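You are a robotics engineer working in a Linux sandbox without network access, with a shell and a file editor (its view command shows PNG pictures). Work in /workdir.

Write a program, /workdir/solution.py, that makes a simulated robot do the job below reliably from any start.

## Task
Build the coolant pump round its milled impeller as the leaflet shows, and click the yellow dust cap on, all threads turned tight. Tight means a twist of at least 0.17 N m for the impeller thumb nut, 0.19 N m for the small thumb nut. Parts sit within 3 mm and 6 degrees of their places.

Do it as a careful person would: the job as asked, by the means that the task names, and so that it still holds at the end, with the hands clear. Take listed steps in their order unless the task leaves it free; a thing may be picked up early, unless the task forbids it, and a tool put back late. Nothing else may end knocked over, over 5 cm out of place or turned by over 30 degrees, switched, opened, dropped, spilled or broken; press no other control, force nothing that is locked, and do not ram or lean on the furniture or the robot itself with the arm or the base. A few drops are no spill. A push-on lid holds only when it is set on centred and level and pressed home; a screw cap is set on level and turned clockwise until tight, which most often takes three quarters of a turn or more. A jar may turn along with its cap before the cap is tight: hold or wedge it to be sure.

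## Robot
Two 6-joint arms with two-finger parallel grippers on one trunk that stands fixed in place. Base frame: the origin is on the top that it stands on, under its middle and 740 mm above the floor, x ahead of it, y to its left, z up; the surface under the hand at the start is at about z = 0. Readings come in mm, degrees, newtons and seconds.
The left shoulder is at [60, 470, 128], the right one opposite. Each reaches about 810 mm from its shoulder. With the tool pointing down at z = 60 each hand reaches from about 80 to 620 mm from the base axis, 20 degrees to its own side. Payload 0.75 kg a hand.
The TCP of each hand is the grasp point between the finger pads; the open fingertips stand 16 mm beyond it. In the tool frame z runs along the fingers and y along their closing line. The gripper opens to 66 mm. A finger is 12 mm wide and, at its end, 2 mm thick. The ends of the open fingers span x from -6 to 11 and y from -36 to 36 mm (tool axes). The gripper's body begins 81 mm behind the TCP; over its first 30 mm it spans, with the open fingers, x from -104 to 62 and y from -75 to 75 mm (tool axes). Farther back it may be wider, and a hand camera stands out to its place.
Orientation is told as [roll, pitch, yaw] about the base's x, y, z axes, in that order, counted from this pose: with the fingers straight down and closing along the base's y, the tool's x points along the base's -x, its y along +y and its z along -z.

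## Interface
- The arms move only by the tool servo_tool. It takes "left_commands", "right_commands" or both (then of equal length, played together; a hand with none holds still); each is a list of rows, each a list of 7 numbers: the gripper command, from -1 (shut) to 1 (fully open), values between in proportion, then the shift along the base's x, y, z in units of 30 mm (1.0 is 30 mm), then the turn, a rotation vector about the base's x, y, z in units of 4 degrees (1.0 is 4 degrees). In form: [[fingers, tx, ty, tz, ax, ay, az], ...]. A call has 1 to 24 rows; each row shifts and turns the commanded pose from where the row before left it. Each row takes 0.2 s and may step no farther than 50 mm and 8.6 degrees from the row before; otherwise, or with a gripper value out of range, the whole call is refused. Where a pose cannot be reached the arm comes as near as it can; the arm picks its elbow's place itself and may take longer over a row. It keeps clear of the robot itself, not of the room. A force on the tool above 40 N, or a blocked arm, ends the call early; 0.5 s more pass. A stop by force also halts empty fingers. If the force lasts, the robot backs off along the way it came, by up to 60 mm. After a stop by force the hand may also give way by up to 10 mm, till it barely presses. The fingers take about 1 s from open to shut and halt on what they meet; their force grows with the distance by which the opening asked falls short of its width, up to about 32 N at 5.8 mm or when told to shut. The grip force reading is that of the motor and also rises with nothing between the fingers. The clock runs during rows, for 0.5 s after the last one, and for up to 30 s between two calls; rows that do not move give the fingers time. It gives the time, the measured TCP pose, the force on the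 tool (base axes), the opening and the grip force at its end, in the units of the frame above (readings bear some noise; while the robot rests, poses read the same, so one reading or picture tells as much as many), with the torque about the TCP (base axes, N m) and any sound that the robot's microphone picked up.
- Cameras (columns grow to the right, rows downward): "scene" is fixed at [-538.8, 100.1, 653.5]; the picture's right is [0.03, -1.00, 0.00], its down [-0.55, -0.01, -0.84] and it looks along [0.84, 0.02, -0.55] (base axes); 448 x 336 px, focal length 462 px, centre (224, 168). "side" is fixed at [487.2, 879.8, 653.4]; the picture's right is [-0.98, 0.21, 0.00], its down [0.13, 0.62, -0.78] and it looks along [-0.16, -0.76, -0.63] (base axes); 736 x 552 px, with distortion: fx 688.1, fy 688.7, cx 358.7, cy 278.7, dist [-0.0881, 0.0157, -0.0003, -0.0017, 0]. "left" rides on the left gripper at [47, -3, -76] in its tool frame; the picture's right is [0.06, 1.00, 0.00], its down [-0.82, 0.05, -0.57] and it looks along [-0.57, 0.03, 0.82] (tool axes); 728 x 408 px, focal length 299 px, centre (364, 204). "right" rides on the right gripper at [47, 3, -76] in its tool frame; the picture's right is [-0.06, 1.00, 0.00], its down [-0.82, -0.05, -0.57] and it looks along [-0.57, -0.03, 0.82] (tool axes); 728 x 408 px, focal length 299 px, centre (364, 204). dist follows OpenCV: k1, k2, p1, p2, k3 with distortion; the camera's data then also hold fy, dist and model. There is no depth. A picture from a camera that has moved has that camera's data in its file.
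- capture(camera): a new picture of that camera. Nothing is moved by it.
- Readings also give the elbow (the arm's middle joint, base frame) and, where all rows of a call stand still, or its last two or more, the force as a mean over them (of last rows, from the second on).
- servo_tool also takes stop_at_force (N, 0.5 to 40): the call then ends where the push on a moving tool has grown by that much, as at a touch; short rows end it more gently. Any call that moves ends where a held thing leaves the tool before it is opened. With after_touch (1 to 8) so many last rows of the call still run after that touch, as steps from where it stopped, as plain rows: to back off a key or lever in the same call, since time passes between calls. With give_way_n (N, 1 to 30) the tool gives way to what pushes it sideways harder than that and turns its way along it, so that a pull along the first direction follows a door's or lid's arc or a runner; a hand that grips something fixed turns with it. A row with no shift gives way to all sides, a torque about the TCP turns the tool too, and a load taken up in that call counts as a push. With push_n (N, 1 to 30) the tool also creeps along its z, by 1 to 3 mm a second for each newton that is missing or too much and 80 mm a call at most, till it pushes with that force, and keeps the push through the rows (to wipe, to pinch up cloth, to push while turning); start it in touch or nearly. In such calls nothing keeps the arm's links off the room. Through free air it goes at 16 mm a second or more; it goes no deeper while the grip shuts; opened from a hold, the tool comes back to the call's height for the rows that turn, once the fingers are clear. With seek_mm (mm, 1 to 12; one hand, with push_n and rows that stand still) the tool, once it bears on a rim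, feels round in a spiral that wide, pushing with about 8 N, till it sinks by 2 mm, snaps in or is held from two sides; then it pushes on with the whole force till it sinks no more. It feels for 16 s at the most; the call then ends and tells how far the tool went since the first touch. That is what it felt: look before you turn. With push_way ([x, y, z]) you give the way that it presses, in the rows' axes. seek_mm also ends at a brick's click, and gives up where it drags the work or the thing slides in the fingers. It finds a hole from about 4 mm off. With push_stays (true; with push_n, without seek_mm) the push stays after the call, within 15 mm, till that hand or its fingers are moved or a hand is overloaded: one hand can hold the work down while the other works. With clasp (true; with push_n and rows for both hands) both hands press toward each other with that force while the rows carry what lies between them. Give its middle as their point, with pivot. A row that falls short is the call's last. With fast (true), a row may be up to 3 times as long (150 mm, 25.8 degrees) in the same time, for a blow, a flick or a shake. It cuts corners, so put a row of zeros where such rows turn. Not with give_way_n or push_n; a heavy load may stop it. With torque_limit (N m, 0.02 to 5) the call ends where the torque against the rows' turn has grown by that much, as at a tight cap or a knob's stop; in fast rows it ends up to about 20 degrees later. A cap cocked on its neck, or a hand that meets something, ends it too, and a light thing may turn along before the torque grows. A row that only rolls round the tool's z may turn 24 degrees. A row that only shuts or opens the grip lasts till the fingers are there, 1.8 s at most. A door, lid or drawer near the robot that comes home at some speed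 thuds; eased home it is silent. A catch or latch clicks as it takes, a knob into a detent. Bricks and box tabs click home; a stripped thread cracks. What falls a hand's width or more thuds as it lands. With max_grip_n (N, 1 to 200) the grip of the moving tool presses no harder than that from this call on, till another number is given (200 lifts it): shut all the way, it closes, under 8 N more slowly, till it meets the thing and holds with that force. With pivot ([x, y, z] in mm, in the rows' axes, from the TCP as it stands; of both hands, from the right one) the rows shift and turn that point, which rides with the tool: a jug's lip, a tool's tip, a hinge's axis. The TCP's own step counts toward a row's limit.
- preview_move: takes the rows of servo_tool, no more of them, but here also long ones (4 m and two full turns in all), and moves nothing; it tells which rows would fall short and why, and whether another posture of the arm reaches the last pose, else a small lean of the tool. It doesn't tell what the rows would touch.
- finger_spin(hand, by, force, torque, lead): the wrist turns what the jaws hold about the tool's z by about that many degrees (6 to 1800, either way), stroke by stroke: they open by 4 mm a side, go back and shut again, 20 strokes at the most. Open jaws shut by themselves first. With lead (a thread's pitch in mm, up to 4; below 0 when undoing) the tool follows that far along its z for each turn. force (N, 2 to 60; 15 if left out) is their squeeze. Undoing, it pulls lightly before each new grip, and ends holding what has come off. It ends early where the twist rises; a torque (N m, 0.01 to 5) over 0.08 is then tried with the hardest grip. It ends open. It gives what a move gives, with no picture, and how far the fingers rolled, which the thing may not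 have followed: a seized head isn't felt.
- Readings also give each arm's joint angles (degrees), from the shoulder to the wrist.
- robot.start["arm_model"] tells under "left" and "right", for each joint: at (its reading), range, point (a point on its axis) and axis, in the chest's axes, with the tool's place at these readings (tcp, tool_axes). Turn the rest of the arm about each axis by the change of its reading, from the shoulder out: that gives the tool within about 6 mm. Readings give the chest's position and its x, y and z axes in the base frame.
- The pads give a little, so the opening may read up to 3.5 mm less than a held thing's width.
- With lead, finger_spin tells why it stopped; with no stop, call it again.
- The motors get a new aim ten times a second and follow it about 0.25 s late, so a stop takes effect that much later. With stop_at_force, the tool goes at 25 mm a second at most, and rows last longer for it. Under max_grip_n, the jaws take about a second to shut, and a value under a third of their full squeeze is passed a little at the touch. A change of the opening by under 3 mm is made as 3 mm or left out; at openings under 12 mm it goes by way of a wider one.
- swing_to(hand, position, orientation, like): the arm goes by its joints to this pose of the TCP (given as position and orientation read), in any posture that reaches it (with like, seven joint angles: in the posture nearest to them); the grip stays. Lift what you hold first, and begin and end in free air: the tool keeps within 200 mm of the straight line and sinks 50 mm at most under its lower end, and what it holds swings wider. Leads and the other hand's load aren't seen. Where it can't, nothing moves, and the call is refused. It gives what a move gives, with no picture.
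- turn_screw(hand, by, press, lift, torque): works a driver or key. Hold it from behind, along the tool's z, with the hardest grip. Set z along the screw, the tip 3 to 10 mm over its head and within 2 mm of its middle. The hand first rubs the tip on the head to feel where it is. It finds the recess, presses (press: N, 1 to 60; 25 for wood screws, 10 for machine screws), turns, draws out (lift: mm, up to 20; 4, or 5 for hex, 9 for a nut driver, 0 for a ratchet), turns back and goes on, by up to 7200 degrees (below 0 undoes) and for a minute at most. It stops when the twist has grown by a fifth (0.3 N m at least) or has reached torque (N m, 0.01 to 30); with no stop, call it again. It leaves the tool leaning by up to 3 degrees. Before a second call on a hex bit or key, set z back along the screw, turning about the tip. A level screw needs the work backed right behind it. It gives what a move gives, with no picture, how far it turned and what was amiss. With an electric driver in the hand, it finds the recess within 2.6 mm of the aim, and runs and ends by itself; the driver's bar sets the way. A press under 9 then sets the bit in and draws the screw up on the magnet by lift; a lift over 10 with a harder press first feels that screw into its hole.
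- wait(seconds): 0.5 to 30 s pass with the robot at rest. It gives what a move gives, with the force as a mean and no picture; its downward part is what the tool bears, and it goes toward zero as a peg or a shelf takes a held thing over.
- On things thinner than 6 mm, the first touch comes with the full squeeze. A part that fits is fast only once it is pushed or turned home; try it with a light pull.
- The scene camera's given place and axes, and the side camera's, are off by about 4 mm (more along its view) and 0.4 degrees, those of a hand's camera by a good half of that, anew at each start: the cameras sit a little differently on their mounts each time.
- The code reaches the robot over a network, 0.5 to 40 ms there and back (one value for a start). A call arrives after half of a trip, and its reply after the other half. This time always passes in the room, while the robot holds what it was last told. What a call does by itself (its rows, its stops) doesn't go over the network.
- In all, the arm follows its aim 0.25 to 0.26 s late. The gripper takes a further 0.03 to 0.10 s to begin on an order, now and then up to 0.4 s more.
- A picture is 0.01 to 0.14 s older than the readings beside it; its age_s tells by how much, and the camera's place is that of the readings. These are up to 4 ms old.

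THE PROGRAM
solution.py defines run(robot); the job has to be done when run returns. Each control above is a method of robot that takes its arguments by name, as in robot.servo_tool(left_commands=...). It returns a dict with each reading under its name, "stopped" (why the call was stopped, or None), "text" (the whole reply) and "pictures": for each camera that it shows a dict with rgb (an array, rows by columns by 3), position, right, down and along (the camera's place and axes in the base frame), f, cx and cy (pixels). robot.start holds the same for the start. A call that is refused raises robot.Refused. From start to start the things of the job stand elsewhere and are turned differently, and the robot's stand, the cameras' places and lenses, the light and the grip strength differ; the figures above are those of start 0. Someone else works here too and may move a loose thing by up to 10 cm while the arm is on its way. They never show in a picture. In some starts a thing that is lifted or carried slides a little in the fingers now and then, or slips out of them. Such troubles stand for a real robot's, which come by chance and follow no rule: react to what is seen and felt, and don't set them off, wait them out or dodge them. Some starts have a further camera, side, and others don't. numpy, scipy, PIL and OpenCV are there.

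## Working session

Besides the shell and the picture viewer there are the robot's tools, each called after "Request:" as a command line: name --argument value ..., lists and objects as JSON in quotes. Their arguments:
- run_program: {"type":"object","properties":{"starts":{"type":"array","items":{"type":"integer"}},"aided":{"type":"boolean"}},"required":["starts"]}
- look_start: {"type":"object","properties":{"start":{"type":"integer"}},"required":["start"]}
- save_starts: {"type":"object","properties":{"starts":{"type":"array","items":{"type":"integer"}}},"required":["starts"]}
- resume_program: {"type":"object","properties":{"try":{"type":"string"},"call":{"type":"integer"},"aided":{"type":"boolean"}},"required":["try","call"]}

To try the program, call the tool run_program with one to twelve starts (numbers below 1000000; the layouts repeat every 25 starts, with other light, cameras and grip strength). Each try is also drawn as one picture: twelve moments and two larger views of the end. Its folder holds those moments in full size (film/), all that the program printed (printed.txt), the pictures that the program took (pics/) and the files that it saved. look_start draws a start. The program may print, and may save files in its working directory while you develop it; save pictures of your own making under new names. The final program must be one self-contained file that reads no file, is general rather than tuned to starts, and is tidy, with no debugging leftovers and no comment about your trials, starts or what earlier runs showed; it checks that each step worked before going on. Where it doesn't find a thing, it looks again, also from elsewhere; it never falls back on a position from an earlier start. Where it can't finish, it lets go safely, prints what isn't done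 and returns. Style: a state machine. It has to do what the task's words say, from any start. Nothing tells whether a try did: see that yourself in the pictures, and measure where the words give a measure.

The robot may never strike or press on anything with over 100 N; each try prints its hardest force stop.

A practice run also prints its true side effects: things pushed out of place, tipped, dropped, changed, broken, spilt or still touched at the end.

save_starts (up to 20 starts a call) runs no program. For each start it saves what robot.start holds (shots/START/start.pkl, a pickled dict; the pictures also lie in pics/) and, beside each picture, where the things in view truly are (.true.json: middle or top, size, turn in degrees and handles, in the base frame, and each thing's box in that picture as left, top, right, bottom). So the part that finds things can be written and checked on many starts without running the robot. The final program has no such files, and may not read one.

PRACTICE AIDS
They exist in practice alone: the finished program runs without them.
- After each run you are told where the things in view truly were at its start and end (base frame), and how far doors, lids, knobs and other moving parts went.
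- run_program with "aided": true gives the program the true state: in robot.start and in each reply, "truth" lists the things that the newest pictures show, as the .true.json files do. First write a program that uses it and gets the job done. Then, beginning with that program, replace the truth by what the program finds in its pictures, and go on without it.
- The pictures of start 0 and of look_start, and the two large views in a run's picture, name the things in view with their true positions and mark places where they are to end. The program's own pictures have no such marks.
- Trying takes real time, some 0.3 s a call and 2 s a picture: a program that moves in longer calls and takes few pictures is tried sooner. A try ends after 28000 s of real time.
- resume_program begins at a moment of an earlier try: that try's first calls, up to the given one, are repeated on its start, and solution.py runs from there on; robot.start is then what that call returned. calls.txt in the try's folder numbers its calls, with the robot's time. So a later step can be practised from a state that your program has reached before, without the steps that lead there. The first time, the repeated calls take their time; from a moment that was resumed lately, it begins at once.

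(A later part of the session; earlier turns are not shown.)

```bash
cd /workdir && cat src/e_arm.py
```

```text
# ---------------------------------------------------------------------- arms

def spin(axis, angles):
    """Turns about the y (1) or z (2) axis, for an array of angles."""
    i, j = (axis + 1) % 3, (axis + 2) % 3
    a = np.radians(angles)
    R = np.zeros(a.shape + (3, 3))
    R[..., axis, axis] = 1
    R[..., i, i] = R[..., j, j] = np.cos(a)
    R[..., j, i] = np.sin(a)
    R[..., i, j] = -np.sin(a)
    return R


class Linkage:
    """An arm's ideal geometry. Its angles are waist, shoulder, elbow, roll, pitch and twist."""

    def __init__(self, model, chest):
        points = np.array(model["point"], float)
        self.shoulder = points[1] + chest
        upper = points[3] - points[1]
        self.upper = rot([0, -model["at"][1], 0]) @ [np.hypot(*upper[:2]) * np.sign(model["at"][1] + 11.2), 0, upper[2]]
        self.fore, self.hand = norm(points[5] - points[3]), norm(model["tcp"] - points[5])

    def joints(self, angles):
        """The elbow, the wrist and the tool's pose, for one set of angles or many."""
        a = np.moveaxis(np.asarray(angles, float), -1, 0)
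        waist = spin(2, a[0])
        forearm = waist @ spin(1, a[1] + a[2])
        elbow = self.shoulder + waist @ spin(1, a[1]) @ self.upper
        wrist = elbow + self.fore * forearm[..., 2]
        T = np.zeros(a[0].shape + (4, 4))
        T[..., :3, :3] = forearm @ spin(2, a[3]) @ spin(1, a[4]) @ spin(2, a[5])
        T[..., :3, 3], T[..., 3, 3] = wrist + self.hand * T[..., :3, 2], 1
        return elbow, wrist, T

    def forward(self, angles):
        return self.joints(angles)[2]

    def solve(self, T):
        """The angles for one pose or many; out of reach, the arm is stretched toward it."""
        x, y, z = np.moveaxis(T[..., :3, 3] - self.hand * T[..., :3, 2] - self.shoulder, -1, 0)
        span, upper, crook = np.sqrt(x * x + y * y + z * z), norm(self.upper), bearing(self.upper[::-2])
        bend = np.arccos(np.clip((span ** 2 - upper ** 2 - self.fore ** 2) / (2 * upper * self.fore), -1, 1))
        lean = np.arctan2(np.hypot(x, y), z) - np.arctan2(self.fore * np.sin(bend), upper + self.fore * np.cos(bend))
        waist, shoulder, elbow = np.degrees(np.arctan2(y, x)), np.degrees(lean) - crook, np.degrees(bend) + crook
        R = np.swapaxes(spin(2, waist) @ spin(1, shoulder + elbow), -1, -2) @ T[..., :3, :3]
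        wrist = np.degrees([np.arctan2(R[..., 1, 2], R[..., 0, 2]), np.arccos(np.clip(R[..., 2, 2], -1, 1)),
                            np.arctan2(R[..., 2, 1], -R[..., 2, 0])])
        return np.stack([waist, shoulder, elbow, *wrist], -1)


class Calibration:
    """A Kalman filter that learns, from pictures of the pedestal, where it stands and how the arms err.

    For each arm: six offsets of the joints, six of its foot, and six for the coarseness of the present
    readings. Then the pedestal's x, y and turn.
    """

    COARSE = 0.045
    SPREAD = [1.0, 0.5, 0.5, 2.0, 2.0, 4.0] + [1.2, 1.2, 1.0, 0.2, 0.2, 0.2] + [COARSE] * 6
    DRIFT = [0.01] * 6 + [0.03] * 3 + [0.005] * 3 + [0] * 6

    def __init__(self):
        self.state = np.zeros(39)
        self.doubt = np.diag(np.r_[self.SPREAD, self.SPREAD, 50, 50, 20] ** 2)

    def errors(self, arm, state=None):
        part = (self.state if state is None else state)[18 * arm.number:]
        foot = pose(arm.linkage.shoulder)
        return part[:6] + part[12:18], nudge(foot, part[6:12]) @ inverse(foot)

    def pedestal(self, state=None):
        x, y, turn = (self.state if state is None else state)[36:]
        return pose([x, y, 0], rot_z(turn))

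    def forget(self, numbers, values, spreads):
        self.state[numbers] = values
        self.doubt[numbers, :] = self.doubt[:, numbers] = 0
        self.doubt[numbers, numbers] = np.square(spreads)

    def pedestal_anew(self, T):
        self.forget([36, 37, 38], [T[0, 3], T[1, 3], bearing(T[:3, 0])], [50, 50, 20])

    def pedestal_nudged(self):
        self.doubt[36:, 36:] += np.diag([0.8, 0.8, 0.4]) ** 2

    def joints_moved(self, arm, moved):
        self.forget(18 * arm.number + 12 + np.flatnonzero(moved), 0, self.COARSE)

    def learn(self, arm, fit, gate):
        """Takes in a fit of the pedestal, unless it is too unlikely. Tells whether it did."""
        def miss(state):
            offsets, foot = self.errors(arm, state)
            camera = foot @ arm.linkage.forward(arm.angles + offsets) @ arm.mount
            return step_between(fit.T, inverse(camera) @ self.pedestal(state))

        noise = 2 * np.linalg.inv(fit.information) + np.diag([0.12, 0.12, 0.2, 0.06, 0.06, 0.04]) ** 2
        doubt = self.doubt + np.diag(np.r_[self.DRIFT, self.DRIFT, 0.05, 0.05, 0.03] ** 2)
        state, J = self.state, np.zeros((6, 39))
        for _ in range(3):
            now = miss(state)
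            for i in np.r_[18 * arm.number + np.arange(18), 36:39]:
                J[:, i] = (miss(state + 0.01 * (np.arange(39) == i)) - now) / 0.01
            news, weight = J @ (state - self.state) - now, np.linalg.inv(J @ doubt @ J.T + noise)
            gain = doubt @ J.T @ weight
            state = self.state + gain @ news
        if news @ weight @ news > gate:
            return False
        self.state, self.doubt = state, doubt - gain @ J @ doubt
        self.doubt = (self.doubt + self.doubt.T) / 2
        return True


class Trouble(Exception):
    """A move did not go as it should."""


class NoWay(Trouble):
    """The robot's own body or its joints bar every way to a pose."""


class Arm:
    """One arm. Poses are true ones, as far as the calibration knows; angles are those of the motors.

    A soft joint with friction rests off its aim: by its droop, and by its play times slack, which is
    1 or -1 after it has moved, less after its aim has turned back, and more while it presses on something.
    """

    FINE = np.array([0.04, 0.08, 0.05, 0.04, 0.04, 0.12])
    SCATTER = np.array([[0.06, 0.08, 0.1, 0.08, 0.09, 0.1],        # of a small move that goes on the same way,
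                        [0.07, 0.3, 0.28, 0.11, 0.24, 0.15]])      # and of one that turns back
    LOWEST = np.array([-172, -100, 30, -170, 10, -168])
    HIGHEST = np.array([172, 68, 168, 170, 122, 168])
    OPEN = 66.0

    def __init__(self, robot, hand, calibration):
        self.robot, self.hand, self.calibration = robot, hand, calibration
        self.number = list(MOUNTS).index(hand)
        self.linkage = Linkage(robot.start["arm_model"][hand], np.array(robot.start["chest position"], float))
        self.angles, self.trim = np.zeros(6), np.zeros(6)       # trim is what the model of the droop misses
        self.opening, self.mount, self.calibrated = self.OPEN, MOUNTS[hand], False
        self.load, self.held = None, None       # the thing in the fingers, and its pose in the tool frame
        self.view = None                        # a picture with open fingers, for judging what others would show
        self.take_readings(robot.start)
        self.aim, self.adrift = self.angles + self.droop(self.angles), True

    def take_readings(self, reply):
        axes = Rotation.from_euler("xyz", reply[self.hand + "_orientation"], degrees=True).as_matrix() @ DOWN
        before, self.angles = self.angles, self.linkage.solve(pose(reply[self.hand + "_position"], axes))
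        self.calibration.joints_moved(self, np.abs(self.angles - before) > self.FINE)
        self.width, self.reply = reply[self.hand + "_width"], reply

    def pose_at(self, angles):
        offsets, foot = self.calibration.errors(self)
        return foot @ self.linkage.forward(angles + offsets)

    def angles_for(self, T):
        offsets, foot = self.calibration.errors(self)
        return self.linkage.solve(inverse(foot) @ T) - offsets

    def allows(self, angles):
        return ((angles > self.LOWEST) & (angles < self.HIGHEST)).all(-1) & (angles[..., 2] < 177 + 0.41 * angles[..., 1])

    @property
    def pose(self):
        return self.pose_at(self.angles)

    def miss(self, T, point):
        """The way from a point of the tool to where it is at pose T."""
        return carry(T, point) - carry(self.pose, point)

    @property
    def torque(self):
        """The twist with which the hand's load resists a clockwise turn."""
        return -float(np.dot(self.reply[self.hand + "_wrist_torque"], self.linkage.forward(self.angles)[:3, 2]))

    def heard(self, sound):
        return any(line.startswith("heard") and sound in line for line in self.reply["text"].splitlines())

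    @property
    def push(self):
        """The force with which the hand presses down."""
        return self.reply[self.hand + "_ft_force"][2]

    def droop(self, angles):
        elbow, wrist, T = self.linkage.joints(angles)
        elbow, wrist, tool = (norm((point - self.linkage.shoulder)[:2]) for point in (elbow, wrist, T[:3, 3]))
        elbow *= np.sign(angles[1] + bearing(self.linkage.upper[::-2]))
        weight = self.load.kind.weight if self.load else 0
        return np.array([0, -0.0028 * wrist - weight * tool / 2300,
                         -0.00115 * (wrist - elbow) - weight * (tool - elbow) / 4000, 0, -0.06, 0])

    def play(self, angles):
        radius = norm((self.linkage.joints(angles)[1] - self.linkage.shoulder)[:2])
        return np.array([0.12, 0.27 + 0.0019 * radius, 0.46, 0.1, 0.24, 0.16])

    def aim_for(self, angles, slack):
        return angles + self.droop(angles) + self.trim + slack * self.play(angles)

    @property
    def slack(self):
        return (self.aim - self.aim_for(self.angles, 0)) / self.play(self.angles)

    def balls(self, angles, width, load=True):
        """The middles and radii of balls that fill the arm, the hand and its load, for a list of angles."""
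        offsets, foot = self.calibration.errors(self)
        elbow, wrist, T = self.linkage.joints(np.asarray(angles) + offsets)
        hand = hand_balls(width)
        if load and self.load:
            part = self.load.kind.balls()
            hand = np.vstack([hand, np.c_[carry(self.held, part[:, :3]), part[:, 3]]])
        along = np.linspace(0, 1, 6)[:, None]
        middles = np.concatenate([hand[:, :3] @ np.swapaxes(T[:, :3, :3], 1, 2) + T[:, None, :3, 3],
                                  elbow[:, None] * (1 - along) + wrist[:, None] * along], 1)
        return carry(foot, middles), np.r_[hand[:, 3], np.full(6, 38.0)]

    def look(self):
        return self.mounted(Picture(self.robot.capture(camera=self.hand)["pictures"][self.hand]))

    def mounted(self, picture, width=None):
        """Gives a picture of this hand's camera its place, and masks the fingers."""
        picture.camera, picture.doubt = self.pose @ self.mount, (2, 0.4, 0.4) if self.calibrated else (15, 4, 4)
        covered = np.zeros_like(picture.free)
        for outline in finger_outlines(width or self.width):
            cv2.fillPoly(covered, [np.round(picture.project(carry(inverse(self.mount), outline))).astype(np.int32)], 1)
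        picture.free = 1 - cv2.dilate(covered, np.ones((7, 7), np.uint8))
        return picture

    def find_mount(self, picture):
        """Finds from the fingers' outlines how the camera sits on the hand."""
        fit = picture.fit(fingers_shape(self.width), inverse(MOUNTS[self.hand]), (2, 2, 2, 0.25, 0.25, 0.25),
                          reaches=(20, 10, 5, 2.5, 1.5))
        if fit.share > 0.7:
            self.mount = inverse(fit.T)
        return fit.share > 0.7

    def anchor(self):
        """Makes the robot's aim known again after a call that ended early, without moving the arm."""
        if self.adrift:
            aim = self.aim_for(self.angles, 0)
            T = self.linkage.forward(aim)
            orientation = Rotation.from_matrix(T[:3, :3] @ DOWN).as_euler("xyz", degrees=True)
            try:
                reply = self.robot.swing_to(hand=self.hand, position=T[:3, 3].tolist(), orientation=orientation.tolist(),
                                            like=list(self.reply[self.hand + "_joint angles"]))
            except self.robot.Refused:
                return
            self.take_readings(reply)
            self.aim, self.adrift = aim, bool(reply["stopped"])

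    def rows(self, aims):
        poses = self.linkage.forward(np.array(aims))
        return [[self.opening / 33 - 1, *((B[:3, 3] - A[:3, 3]) / 30).tolist(),
                 *(rotvec(B[:3, :3] @ A[:3, :3].T) / 4).tolist()] for A, B in zip(poses, poses[1:])]

    def reaches(self, path):
        """Asks the robot whether it can go through a list of angles."""
        self.anchor()
        path = np.array([self.angles, *path])[np.unique(np.linspace(0, len(path), 25).round().astype(int))]
        rows = self.rows([self.aim, *(self.aim_for(b, np.sign(b - a)) for a, b in zip(path, path[1:]))])
        text = self.robot.preview_move(**{self.hand + "_commands": rows})["text"]
        if "fall short" in text: note("  preview", text[:260].replace("\n", " "))  #dbg
        return "fall short" not in text

    def send(self, aims, told=np.zeros(6), way=np.zeros(6), **options):
        """Takes the aim through a list of angles, so that the joints move as told, at last in the given way.

        Tells whether the call ran to its end.
        """
        start = self.angles
        reply = self.robot.servo_tool(**{self.hand + "_commands": self.rows([self.aim, *aims])}, **options)
        self.take_readings(reply)
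        self.calibration.joints_moved(self, np.abs(told) > self.FINE)
        if reply["stopped"] or "short by" in reply["text"]:
            note("  stopped:", reply["stopped"] or [l[:400] for l in reply["text"].splitlines() if "short by" in l], level=2 if options else 0)  #dbg
            self.aim, self.adrift = self.angles, True
            self.check_load()
            return False
        JOINTS.append((SPY.n, self.hand, self.aim, aims[-1], start, self.angles, told, self.trim, self.droop(self.angles), self.reply[self.hand + "_ft_force"], len(aims)))  #dbg
        self.aim = aims[-1]
        free = (np.abs(told) > 0.1) & (np.abs(self.angles - start - told) < 0.4 * np.abs(told))
        limit = 0.1 + 0.4 * self.play(self.angles)
        self.trim = np.clip(self.trim + free * (self.aim - self.aim_for(self.angles, way)), -limit, limit)
        self.check_load()
        return True

    def check_load(self):
        if self.load and (self.width < 0.4 * self.load.kind.width or "held thing left" in (self.reply["stopped"] or "")):
            raise Trouble(f"the {self.load.kind.name} has slipped out of the fingers")

    def bridge(self, start, end, shift=46, turn=8):
        """Angles from start to end that lie a row apart at most."""
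        step = step_between(*self.linkage.forward(np.array([start, end])))
        return list(np.linspace(start, end, int(max(norm(step[:3]) / shift, norm(step[3:]) / turn)) + 2)[1:])

    def follow(self, path):
        """Takes the joints through a list of angles, making up for the play wherever one turns back."""
        self.anchor()
        path = list(path)
        while path:
            start, slack, reached, aims = self.angles, np.clip(self.slack, -1, 1), self.angles, []
            while path and len(aims) < 20:
                step = path.pop(0) - reached
                moving = np.abs(step) > self.FINE
                slack, reached = np.where(moving, np.sign(step), slack), reached + step * moving
                aims += self.bridge(aims[-1] if aims else self.aim, self.aim_for(reached, slack))
            if not self.send(aims[:24], reached - start, slack):
                return False
        return True

    def sweep(self, stations):
        """A smooth list of angles through the stations, a row apart."""
        stations = np.array([self.angles, *stations])
        fine = np.vstack([np.linspace(a, b, 12, endpoint=False) for a, b in zip(stations, stations[1:])] + [stations[-1]])
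        poses = self.linkage.forward(fine)
        shifts = norm(np.diff(poses[:, :3, 3], axis=0), axis=1)
        turns = norm(rotvec(poses[1:, :3, :3] @ np.swapaxes(poses[:-1, :3, :3], 1, 2)), axis=1)
        rows = np.r_[0, np.cumsum(np.maximum(shifts / 40, turns / 7) + 1e-9)]
        marks = np.linspace(0, 1, int(rows[-1]) + 3)
        marks = rows[-1] * np.interp(marks, (0, marks[1], marks[-2], 1), (0, marks[1] / 2, (marks[-2] + 1) / 2, 1))
        return np.array([np.interp(marks[1:], rows, column) for column in fine.T]).T

    def glide(self, T, pace=12.0):
        """Goes to a pose along a straight line, by pace mm a row."""
        start = self.pose
        step = step_between(start, T)
        count = int(max(norm(step[:3]) / pace, norm(step[3:]) / 6)) + 1
        return self.follow([self.angles_for(nudge(start, step * (k + 1) / count)) for k in range(count)])

    def rise(self, height, pace=10.0):
        """Goes straight up till the tool is that high."""
        goal = shifted(self.pose, [0, 0, height - self.pose[2, 3]])
        for _ in range(3):
            if self.pose[2, 3] < height - 5:
                self.glide(goal, pace)

    def surest(self, goal):
        """The move of the joints that is likely to end nearest to the angles goal. A joint is least exact
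        when it turns back, so some may be better left alone, at the cost of a slight lean."""
        tip, way, slack = self.pose_at(goal) @ pose(TIP), goal - self.angles, self.slack
        steps = np.array([step_between(tip, self.pose_at(goal + 0.1 * joint) @ pose(TIP)) for joint in np.eye(6)]) / 0.1
        J = np.vstack([tip[:3, :3] @ steps[:, :3].T, steps[:, 3:].T]) / np.array([0.4, 0.4, 0.7, 0.5, 0.5, 0.5])[:, None]
        choices = []
        for moving in map(np.array, itertools.product((False, True), repeat=6)):
            told = way * moving
            told[moving] += np.linalg.lstsq(J[:, moving], J @ (way - told), rcond=None)[0]
            scatter = self.SCATTER[(np.sign(told) * slack < 0.5).astype(int), range(6)] * moving
            choices.append((norm(J @ (way - told)) ** 2 + norm(J[[0, 1, 3, 4, 5]] * scatter) ** 2 + norm(J[2] * scatter / 2) ** 2, told))
        return min(choices, key=lambda choice: choice[0])[1]

    def creep(self, T, guided=False, pace=3.0):
        """Makes a small move to a pose. In free air the play is made up for; with a guided load the aim just moves on."""
        self.anchor()
        goal, start = self.angles_for(T), self.aim
        told = goal - self.angles if guided else self.surest(goal)
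        if not guided:
            start = np.where((told != 0) & (np.sign(told) * self.slack < 0.5), self.aim_for(self.angles, np.sign(told)), start)
        count = min(int(norm(self.miss(T, TIP)) / pace) + 1, 24)
        return self.send([start + told * (k + 1) / count for k in range(count)], told, np.sign(told))

    def ease(self, slack=0.9):
        """Takes back so much of the aim that the tool no longer presses."""
        self.anchor()
        self.send(self.bridge(self.aim, self.aim_for(self.angles, np.clip(self.slack, -slack, slack)), shift=4))

    def twist(self, by, pace=23.0, **options):
        """Turns the last joint alone, by pace degrees a row; clockwise from above is positive."""
        self.anchor()
        turn = np.array([0, 0, 0, 0, 0, by])
        return self.send(np.linspace(self.aim, self.aim + turn, int(abs(by) / pace) + 2)[1:], turn, np.sign(turn), **options)

    def seek(self, force):
        """Lets the robot feel round for the hole beneath the load, and push it in."""
        self.send([self.aim], push_n=force, seek_mm=3, push_way=[0, 0, -1])
        self.aim, self.adrift = self.aim_for(self.angles, 0), True

    def grip(self, opening, force=200):
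        self.opening = float(np.clip(opening, 0, self.OPEN))
        self.send([self.aim], max_grip_n=force)
```

```bash
cd /workdir && cat src/i_job.py
```

```text
# ----------------------------------------------------------------------- job

class GiveUp(Exception):
    """The job cannot be finished."""


class Job:
    """The state machine. Each state is a method that returns the next one."""

    TIGHT = 0.27        # N m

    def __init__(self, robot):
        self.robot, self.calibration = robot, Calibration()
        self.arms = [Arm(robot, hand, self.calibration) for hand in MOUNTS]
        self.room = Room(self.arms)
        self.planner, self.pedestal = Planner(self.arms, self.room), self.room.pedestal
        self.steps, self.tries, self.parked = list(STEPS), Counter(), []
        self.arm = self.thing = self.grasp = self.seat = self.last_place = None
        self.direct = False                 # whether the grasp serves for the seat
        self.turned, self.fast = 0.0, False  # how far a nut has been turned; whether it is tight, or the cap is home

    @property
    def step(self):
        return self.steps[0]

    def run(self, state=None):
        state = state or self.set_up
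        try:
            while state:
                note_state(self, state)  #dbg
                try:
                    state = state()
                except (Trouble, self.robot.Refused) as trouble:
                    print(f"Trouble: {trouble}")
                    self.attempt("getting over trouble", 6)
                    state = self.recover
        except GiveUp as reason:
            print(f"Giving up: {reason}")
            self.stand_down()
        print("Not done: " + ", ".join(step.kind.name for step in self.steps) if self.steps else "The pump is built.")

    def attempt(self, what, limit):
        self.tries[what] += 1
        if self.tries[what] > limit:
            raise GiveUp(f"{what} has failed {limit} times")

    # Moving and looking

    def travel(self, arm, goal):
        """Goes to a pose or to angles, after parking the other arm."""
        for other in self.arms:
            if other is not arm:
                self.park(other)
        if arm in self.parked:
            self.parked.remove(arm)
            arm.adrift = True       # a stop of the other arm resets this one's aim too
        self.drive(arm, arm.angles_for(goal) if goal.ndim == 2 else goal)

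    def drive(self, arm, angles):
        for _ in range(3):
            path = next(filter(arm.reaches, self.room.routes(arm, angles)), None)
            if path is None:
                raise NoWay(f"the {arm.hand} arm finds no way")
            if arm.follow(path):
                return
            if arm.reply["stopped"]:
                arm.rise(arm.pose[2, 3] + 30)
        raise Trouble(f"the {arm.hand} arm does not get through")

    def park(self, arm):
        if arm not in self.parked:
            arm.opening = arm.opening if arm.load else arm.OPEN
            self.drive(arm, self.planner.parking(arm))
            self.parked.append(arm)

    def fixed_views(self):
        """New pictures of the fixed cameras, with both arms out of the way."""
        for arm in self.arms:
            self.park(arm)
        return [Picture(self.robot.capture(camera=name)["pictures"][name])
                for name in ("scene", "side") if name in self.robot.start["pictures"]]

    def look_round(self, hints):
        """A hand's picture of a piece of the table that has not been searched yet, if there is one."""
        arm, angles = self.planner.lookout(hints)
        if arm:
            self.travel(arm, angles)
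            return arm.look()

    def see_pedestal(self, arm, picture, reach=0, least=0.33, if_hidden=False):
        """Improves the calibration by a picture of the pedestal. Tells whether it was seen where it is thought to be."""
        shape, T = self.pedestal.kind.shape, inverse(picture.camera) @ self.calibration.pedestal()
        screens = [(arm.load.kind.shape, inverse(arm.mount) @ arm.held)] if arm.load else []
        if reach < 20 and picture.visible_edges(shape, T, screens)[4].sum() < 18:
            note("  pedestal hidden")  #dbg
            return if_hidden
        if reach > 10:
            fit = picture.search(shape, T, (30, 30, 10, 5, 5, 8), reach, range(-6, 7, 3), screens)
        else:
            fit = picture.fit(shape, T, (5, 5, 5, 2, 2, 2), screens=screens)
            if reach:
                fit = max(fit, picture.search(shape, T, (5, 5, 5, 2, 2, 2), reach, screens=screens), key=lambda f: f.worth)
        seen = fit.share > least and fit.count > 15 and self.calibration.learn(arm, fit, 60)
        note(f"  pedestal {seen} share {fit.share:.2f} n {fit.count:.0f}", step_between(T, fit.T), level=0 if not seen else 1 if reach else 2)  #dbg
        self.pedestal.T = self.calibration.pedestal()
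        return seen

    def track_pedestal(self, arm, picture):
        """Like see_pedestal, for a pedestal that may have been pushed since it was last seen."""
        self.calibration.pedestal_nudged()
        if self.see_pedestal(arm, picture, 15):
            return True
        self.calibration.pedestal_anew(self.pedestal.T)
        return self.see_pedestal(arm, picture, 80, least=0.4)

    def see_load(self, arm, picture):
        """Finds how the load sits in the fingers."""
        fit = fit_in_hand(picture, arm.load, arm.held, arm.mount, self.room.hiding(picture))
        note(f"  load share {fit.share:.2f}", step_between(arm.held, arm.mount @ fit.T), "w", arm.width, level=1 if norm(step_between(arm.held, arm.mount @ fit.T)) < 3 and fit.share > 0.5 else 0)  #dbg
        arm.held, arm.load.likeness = arm.mount @ fit.T, max(fit.share, 0.75)

    def see_seated(self, picture):
        """Where a picture shows the step's part at its seat or above it, if it does."""
        kind, back = self.step.kind, inverse(picture.camera)
        seat, screens = self.pedestal.T @ self.seat, self.room.hiding(picture)
        spread = (1, 1, 1.5, 1.5, 1.5, 3 if kind.period else 0.1)
        fits = [picture.fit(kind.shape, back @ seat @ pose(UP * height), spread, (4, 2.5, 1.5, 1.5), screens)
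                for height in np.arange(0, self.step.entry + 3, 3)]
        fit = max(fits, key=lambda f: f.worth + 0.08 * (f is fits[0]))
        note(f" CHECK {kind.name} share {fit.share:.2f} n {fit.count:.0f}", step_between(back @ seat, fit.T), "seat", fits[0].share, "others", max(f.share for f in fits[2:]))  #dbg
        return picture.camera @ fit.T if fit.share > 0.45 else None

    def sink(self, arm, T):
        """Creeps to a pose, but never back up to it."""
        if not arm.creep(shifted(T, UP * min(-arm.miss(T, TIP)[2] - 0.3, 0))):
            raise Trouble("the hand was stopped on its way down")

    def over_seat(self, height):
        """The tool's pose with the load that high above its seat."""
        return self.calibration.pedestal() @ pose(UP * height) @ self.seat @ inverse(self.arm.held)

    def off_seat(self):
        """How far the load's foot lies from its seat."""
        return -self.arm.miss(self.over_seat(0), self.arm.held[:3, 3])

    def lower(self, way_left, slow_above, push):
        """Creeps down, by short steps at either end, till the hand pushes that hard or something snaps.

        way_left tells how far the load has to go; it is steered sideways only above slow_above.
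        """
        arm, limit = self.arm, np.clip(self.arm.push, 2, 6) + push      # the joints' friction reads as a push
        for _ in range(40):
            way = way_left()
            if arm.push > limit or way[2] > 4 or arm.heard("snap"):
                break
            down = 3 if -way[2] > slow_above - 4 else np.clip(-way[2] - 3, 3, 6)
            free = -way[2] > slow_above
            whole = arm.creep(shifted(arm.pose, np.r_[way[:2] * free, -down]), guided=not free)
            note("  lower", down, -way_left() @ rot_z(arm.angles[0]), arm.reply[arm.hand + "_ft_force"], level=1 if arm.push > limit else 2)  #dbg
            if not whole:
                break

    def take_hold(self):
        """Shuts the fingers on the chosen thing. Tells whether they hold something of its width."""
        arm, thing, kind = self.arm, self.thing, self.step.kind
        arm.grip(0, kind.squeeze)
        if abs(arm.width - kind.width + 1) > 4:
            note("  wrong width", arm.width)  #dbg
            return False
        self.room.forget(thing)
        self.room.pins_left, thing.in_holder = self.room.pins_left - thing.in_holder, False
        arm.load, arm.held, thing.likeness = thing, inverse(arm.pose) @ thing.T, 0.75
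        arm.held[1, 3] -= carry(arm.held @ self.grasp, tip_for(kind))[1]
        self.see_load(arm, arm.look())
        return True

    def let_go(self, opening):
        arm = self.arm
        arm.ease()
        arm.load = None
        arm.grip(opening)
        arm.rise(max(arm.pose[2, 3] + 40, 150 * (norm(arm.pose[:2, 3] - self.pedestal.T[:2, 3]) < 100)))

    # States

    def set_up(self):
        pictures = {name: Picture(data) for name, data in self.robot.start["pictures"].items()}
        for arm in self.arms:
            picture = pictures.pop(arm.hand, None)
            if picture is None or arm.width < arm.OPEN - 5:
                arm.grip(arm.OPEN)
                picture = arm.look()
            arm.find_mount(picture)
            arm.view = arm.mounted(picture)
        board, score = find_leaflet(list(pictures.values()))
        note("leaflet", board[:2, 3], bearing(board[:3, 0]), score)  #dbg
        self.room.add_leaflet(board)
        return self.find_pedestal

    def find_pedestal(self):
        self.attempt("finding the pedestal", 5)
        self.pedestal.T, self.room.searched[:] = None, False
        pictures = self.fixed_views()
        while all(pictures):
            found = [thing for picture in pictures for thing in sightings(picture, [self.pedestal.kind], self.room.fixtures)]
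            if found:
                self.pedestal.T = max(found, key=lambda thing: thing.likeness).T
                self.calibration.pedestal_anew(self.pedestal.T)
                for picture in pictures:
                    self.room.observe(picture)
                return self.calibrate
            self.room.observe(pictures[0])
            pictures = [self.look_round([(np.array([250, 0]), 250, 1)])]
        return self.find_pedestal

    def calibrate(self):
        """Each arm looks at the pedestal from three sides; once it knows its errors, one side will do."""
        for arm in [arm for arm in self.arms if not arm.calibrated] or [self.arm]:
            good, wanted = 0, 1 if arm.calibrated else 3
            for angles in self.planner.pedestal_views(arm):
                self.travel(arm, angles)
                picture = arm.look()
                good += self.see_pedestal(arm, picture, 15 if good else 60, least=0.4)
                if good == wanted:
                    break
            else:
                return self.find_pedestal
            arm.calibrated = True
            self.room.observe(arm.mounted(picture))
            note("offsets", arm.hand, self.calibration.errors(arm)[0], self.calibration.state[36:])  #dbg
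        return self.carry_on

    def carry_on(self):
        """Takes up the step where it was left."""
        if self.arm and self.arm.load:
            return self.align
        return self.find if self.seat is None else self.check

    def next_step(self):
        self.tries.clear()
        self.last_place, self.seat, self.turned, self.fast = None, None, 0.0, False
        return self.find if self.steps else self.finish

    def find(self):
        """Chooses the likeliest of the parts that the step may need."""
        things = [thing for thing in self.room.things if thing.kind is self.step.kind]
        if not things:
            return self.search
        near = self.arm.pose[:2, 3] if self.arm and self.last_place is not None else np.zeros(2)
        self.thing = max(things, key=lambda thing: thing.worth - norm(thing.T[:2, 3] - near) / 500)
        return self.approach

    def search(self):
        """Looks over the table, first with the fixed cameras, till the step's part is seen."""
        self.attempt(f"finding the {self.step.kind.name}", 6)
        room, kind = self.room, self.step.kind
        room.searched[:] = False
        hints = [(self.pedestal.T[:3, 3], 330, 1)] + [(self.last_place, 120, 4)] * (self.last_place is not None)
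        hints += [(thing.T[:3, 3], 40, 20) for thing in room.things if thing.kind.colours == kind.colours and thing.scale < 0.7]
        pictures = self.fixed_views()
        while all(pictures):
            for picture in pictures:
                room.observe(picture)
            if any(thing.kind is kind for thing in room.things):
                return self.find
            pictures = [self.look_round(hints)]
        room.mirages.clear()
        return self.search

    def approach(self):
        """Hovers by the part till a picture confirms it and the best grasp lies straight ahead."""
        kind, hover = self.step.kind, None
        self.attempt(f"getting to the {kind.name}", 16)
        self.last_place = self.thing.T[:3, 3]
        for _ in range(4):
            cost, plan = self.planner.plan(self.thing, self.step, self.arm if hover is not None else None)
            if plan is None:
                break
            arm, self.grasp, self.direct = plan
            note(f" plan {arm.hand} lean {np.degrees(np.arcsin(self.grasp[2, 0])):.0f} direct {self.direct} cost {cost:.0f}", arm.angles_for(self.thing.T @ self.grasp), self.thing.T[:3, 3], level=1 if hover is not None else 0)  #dbg
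            T = self.thing.T @ self.grasp
            if hover is not None and arm is self.arm and norm(step_between(hover, T)) < 20:
                if arm.reaches(arm.angles_for(np.array([T @ pose(-30 * UP), T, *lift_off(T)]))):
                    return self.pick
                self.planner.banned.append((arm, T))
                continue
            self.arm, hover, arm.opening = arm, T, arm.OPEN
            try:
                self.travel(arm, self.planner.hover(arm, self.thing, T))
            except NoWay:
                self.planner.banned.append((arm, T))
                return self.approach
            seen = [thing for thing in self.room.observe(arm.look()) if thing.kind is kind and thing.likeness > 0.42]
            if not seen:
                break
            if self.thing not in seen and self.thing in self.room.things and kind is not NUT:
                self.room.forget(self.thing)
            self.thing = min(seen, key=lambda thing: norm(thing.T[:3, 3] - self.thing.T[:3, 3]))
        else:
            return self.approach
        self.room.forget(self.thing)
        if self.thing.scale < 1:
            self.room.mirages.append(self.thing)
        return self.find

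    def pick(self):
        arm, thing, kind = self.arm, self.thing, self.step.kind
        self.attempt(f"gripping the {kind.name}", 8)
        tip, deep = tip_for(kind), kind.height - kind.grip_z

        def short_of_grasp(distance):
            return thing.T @ self.grasp @ pose(-distance * UP)

        arm.opening = opening_for(kind)
        arm.glide(short_of_grasp(deep + 32))
        arm.glide(short_of_grasp(deep + 22))
        self.sink(arm, short_of_grasp(deep + 10))
        picture = arm.look()
        start = inverse(picture.camera) @ thing.T
        spread = (2, 2, 0.5, 2, 2, 0.1) if kind is PIN else (5, 5, 1.5, 0.4, 0.4, 5 if kind.period else 0.1)
        fit = picture.search(kind.shape, start, spread, 6, screens=self.room.hiding(picture))
        note(f"  spot share {fit.share:.2f}", step_between(start, fit.T), level=1)  #dbg
        if fit.share < 0.4:
            return self.approach
        thing.T = picture.camera @ fit.T if kind is PIN else level(picture.camera @ fit.T)
        for distance in (deep + 3, deep / 2 + 1, 2.5, 0.3):
            self.sink(arm, short_of_grasp(distance))
        miss = step_between(short_of_grasp(0), arm.pose)
        note("  at grasp", miss, level=1)  #dbg
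        if norm(arm.miss(short_of_grasp(0), tip)) > 3.5 or not self.take_hold():
            arm.grip(opening_for(kind))
            arm.glide(short_of_grasp(deep + 30))
            return self.approach
        for T in lift_off(arm.pose):
            arm.glide(T, 8)
        self.see_load(arm, arm.look())
        return self.align if self.direct else self.set_down

    def set_down(self):
        """Puts the load on a free piece of the table, to take it anew from there."""
        arm = self.arm
        self.attempt(f"moving the {self.step.kind.name}", 5)
        thing, place = arm.load, self.planner.resting_place(arm, self.step)
        if place is None:
            raise GiveUp("there is no free place on the table")
        self.seat = None
        self.travel(arm, pose(UP * 50) @ place @ inverse(arm.held))
        self.see_load(arm, arm.look())
        arm.glide(pose(UP * 22) @ place @ inverse(arm.held))
        self.lower(lambda: -UP * (arm.pose @ arm.held)[2, 3], 50, 6)
        T = level(arm.pose @ arm.held)
        note("  set down at", T[:3, 3], arm.push)  #dbg
        thing.T = pose(T[:3, 3] * [1, 1, 0], T[:3, :3] if thing.kind.period else None)
        self.let_go(opening_for(thing.kind) - 4)
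        self.room.things.append(thing)
        self.thing = thing
        return self.approach

    def align(self):
        """Brings the load just over what guides it, watching the pedestal on the way down."""
        arm, step = self.arm, self.step
        self.attempt(f"lining up the {step.kind.name}", 10)
        costs = self.planner.seat_costs(arm, step, inverse(arm.held)[None], elbow=35)[0]
        if costs.min() > NEVER / 2 or step.pitch and abs(arm.held[2, 2]) < np.cos(np.radians(4)):
            return self.set_down
        self.seat = step.seats[costs.argmin()]
        high = max(step.entry + 40, STUD_TOP + 20 - self.seat[2, 3])
        self.travel(arm, self.planner.overview(arm, self.over_seat(high)))
        picture = arm.look()
        self.see_load(arm, picture)
        if not self.track_pedestal(arm, picture):
            return self.find_pedestal
        if norm(self.off_seat()[:2]) > 12:
            self.travel(arm, self.over_seat(high))
        arm.glide(self.over_seat(step.entry + 28))
        arm.glide(self.over_seat(step.entry + 20))
        for height in (14, 9, 5, 2):
            self.sink(arm, self.over_seat(step.entry + height))
            if height < 10:
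                picture = arm.look()
                if height == 5:
                    self.see_load(arm, picture)
                if not self.see_pedestal(arm, picture, 8 * (height == 9), if_hidden=True):
                    return self.back_off
            note("  off", height, (self.off_seat() - UP * (step.entry + height)) @ rot_z(arm.angles[0]), rotvec((arm.pose @ inverse(self.over_seat(0)))[:3, :3]), level=1 if height == 2 else 2)  #dbg
        return self.insert if norm(self.off_seat()[:2]) < 1.15 + 0.1 * self.tries[f"lining up the {step.kind.name}"] else self.back_off

    def back_off(self):
        self.arm.rise(self.over_seat(self.step.entry + 38)[2, 3], 6)
        return self.align

    def insert(self):
        """Lowers the load to where it rests; if it catches on a rim, the hand feels round for the way in."""
        arm, step = self.arm, self.step
        slack = min(3.2, (step.entry - step.rest) / 2 + 0.3)
        for last in (False, True):
            self.lower(lambda: -self.off_seat() + UP * step.rest, step.entry - step.rest, step.push)
            aside = norm(self.off_seat()[:2])
            if self.off_seat()[2] < step.rest + slack and aside < 5:
                self.fast = arm.heard("snap")
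                return self.screw if step.pitch else self.press if step.kind is CAP and not self.fast else self.release
            if last or step.kind is PIN and aside > 1.8:
                return self.back_off
            arm.seek(step.push + 4)
            note("  sought", self.off_seat(), arm.reply[arm.hand + "_ft_force"], [l[:300] for l in arm.reply["text"].splitlines() if not l.startswith(("left_", "right_", "time", "chest"))])  #dbg

    def screw(self):
        """Turns a nut down, stroke by stroke and slowly toward the end, till it is tight."""
        arm, step, kind = self.arm, self.step, self.step.kind
        arm.load, thread = None, 360 * step.rest / step.pitch
        arm.ease(0.5)
        for _ in range(40):
            start, easy = arm.angles[5], thread - 60 - self.turned
            by, pace = (easy, 23) if easy > 5 else (100, 5)
            free = arm.twist(max(min(by, 150 - start), 0), pace, torque_limit=0.12)
            self.turned += arm.angles[5] - start
            note(f"  stroke {self.turned:.0f} tip", carry(inverse(self.pedestal.T @ self.seat) @ arm.pose, tip_for(kind)), f"j6 {arm.angles[5]:.0f} w {arm.width} Tq {arm.torque:.2f}", arm.reply[arm.hand + "_ft_force"], arm.slack, level=1)  #dbg
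            if abs(arm.width - kind.width + 1) > 4:
                raise Trouble(f"the fingers have lost the {kind.name}")
            if (not free or arm.torque > 0.12) and self.tighten():
                self.fast = True
                return self.release
            if not free or arm.angles[5] > 140:
                self.regrip(max(step.rest * (1 - self.turned / thread), 0))
        raise GiveUp(f"the {kind.name} does not get tight")

    def regrip(self, height):
        """Winds the open hand back and takes a nut that stands that high above its seat, upright and on its axis."""
        arm, kind = self.arm, self.step.kind
        arm.ease()
        arm.grip(kind.width + 9)
        arm.twist(-150 - arm.angles[5])
        place = carry(self.pedestal.T @ self.seat, UP * (height + kind.grip_z))
        T = pose(place, righting(-arm.pose[:3, 2]) @ arm.pose[:3, :3]) @ pose(-tip_for(kind))
        for aside, above, lean in ((1.8, 2.5, 1.5), (3, 4, 3), (3.5, 4.5, 3), (4.5, 6, 4)):
            way = arm.miss(T, tip_for(kind))
            if norm(way[:2]) < aside and abs(way[2]) < above and norm(step_between(arm.pose, T)[3:]) < lean:
                arm.ease(0.3)
                return arm.grip(0)
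            arm.creep(T)
            note("  recentre", way, arm.miss(T, tip_for(kind)), level=1)  #dbg
        raise Trouble(f"the hand has strayed from the {kind.name}")

    def tighten(self):
        """Turns on in small steps while the twist grows. Tells whether it has reached its mark."""
        arm, last = self.arm, 0.0
        for count in range(16):
            if arm.angles[5] > 165:
                break
            arm.twist(2.5)
            twist, last = (arm.torque + last) / 2, arm.torque
            note(f"  tighten j6 {arm.angles[5]:.1f} Tq {arm.torque:.3f}", level=1)  #dbg
            if twist > self.TIGHT or count == 15 and twist > 0.21:
                return True
            if count > 3 and twist < 0.07:
                break
        return False

    def press(self):
        """Lets the cap go and pushes it home with the shut fingertips."""
        arm, kind = self.arm, self.step.kind
        note("  cap rests", self.off_seat())  #dbg
        top = carry(self.pedestal.T @ self.seat, UP * kind.height)
        self.let_go(let_go_at(kind))
        arm.grip(0)
        arm.glide(shifted(arm.pose, top + 18 * UP - carry(arm.pose, TIP)))
        self.lower(lambda: top - carry(arm.pose, TIP), 6, 29)
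        self.fast = arm.heard("snap") or carry(arm.pose, TIP)[2] < top[2] + 2.3
        return self.release

    def release(self):
        self.let_go(let_go_at(self.step.kind))
        return self.check

    def check(self):
        """Looks, from elsewhere too if need be, whether the part sits on its seat."""
        arm, step, kind = self.arm, self.step, self.step.kind
        tracked = False
        for angles in [None, *self.planner.pedestal_views(arm)[:3]]:
            if angles is not None:
                arm.opening = arm.OPEN
                self.travel(arm, angles)
            picture = arm.look()
            tracked = self.track_pedestal(arm, picture)
            T = self.see_seated(picture) if tracked else None
            if T is not None:
                break
        else:
            if not tracked:
                return self.find_pedestal
            self.last_place, self.seat, self.fast = self.pedestal.T[:3, 3], None, False
            return self.find
        note_truth(self)  #dbg
        if T[2, 3] > self.seat[2, 3] + 3.5 or (step.pitch or kind is CAP) and not self.fast:
            self.thing.T = T
            return self.retake
        self.pedestal.kind.shape = self.pedestal.kind.shape.joined(kind.shape, bearing(self.seat[:3, 0]), self.seat[2, 3], self.seat[:2, 3], 0.5)
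        self.steps.pop(0)
        return self.next_step

    def retake(self):
        """Grips a part anew that is on the pedestal but not home."""
        arm, kind = self.arm, self.step.kind
        self.attempt(f"seating the {kind.name}", 4)
        T, deep = self.thing.T @ self.grasp, kind.height - kind.grip_z
        arm.opening, self.fast = let_go_at(kind) + 2, False
        self.travel(arm, shifted(T, UP * max(deep + 35, 150 - T[2, 3])))
        self.see_pedestal(arm, arm.look(), 15)
        arm.glide(shifted(T, UP * (deep + 20)))
        for height in (deep + 10, deep + 3, deep / 2 + 1, 2.5, 0.3):
            self.sink(arm, shifted(T, UP * height))
        return self.insert if self.take_hold() else self.release

    def recover(self):
        """Gets the hand into free air after trouble, and starts the step over."""
        for arm in self.arms:
            if arm.load and arm.width < 0.4 * arm.load.kind.width:
                self.last_place, arm.load = arm.pose[:3, 3], None
            if arm not in self.parked:
                if not arm.load:
                    arm.grip(max(arm.opening, arm.width + 8))
                arm.rise(max(arm.pose[2, 3] + 20, 150))
        if self.pedestal.T is None or not all(arm.calibrated for arm in self.arms):
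            return self.find_pedestal
        return self.carry_on

    def finish(self):
        for arm in self.arms:
            self.park(arm)

    def stand_down(self):
        """Puts down what is held and clears the hands, as far as that can be done."""
        self.tries.clear()
        for action in [self.set_down] * bool(self.arm and self.arm.load) + [self.recover, self.finish]:
            with contextlib.suppress(Trouble, GiveUp, self.robot.Refused):
                action()


def run(robot):
    Job(robot).run()
```

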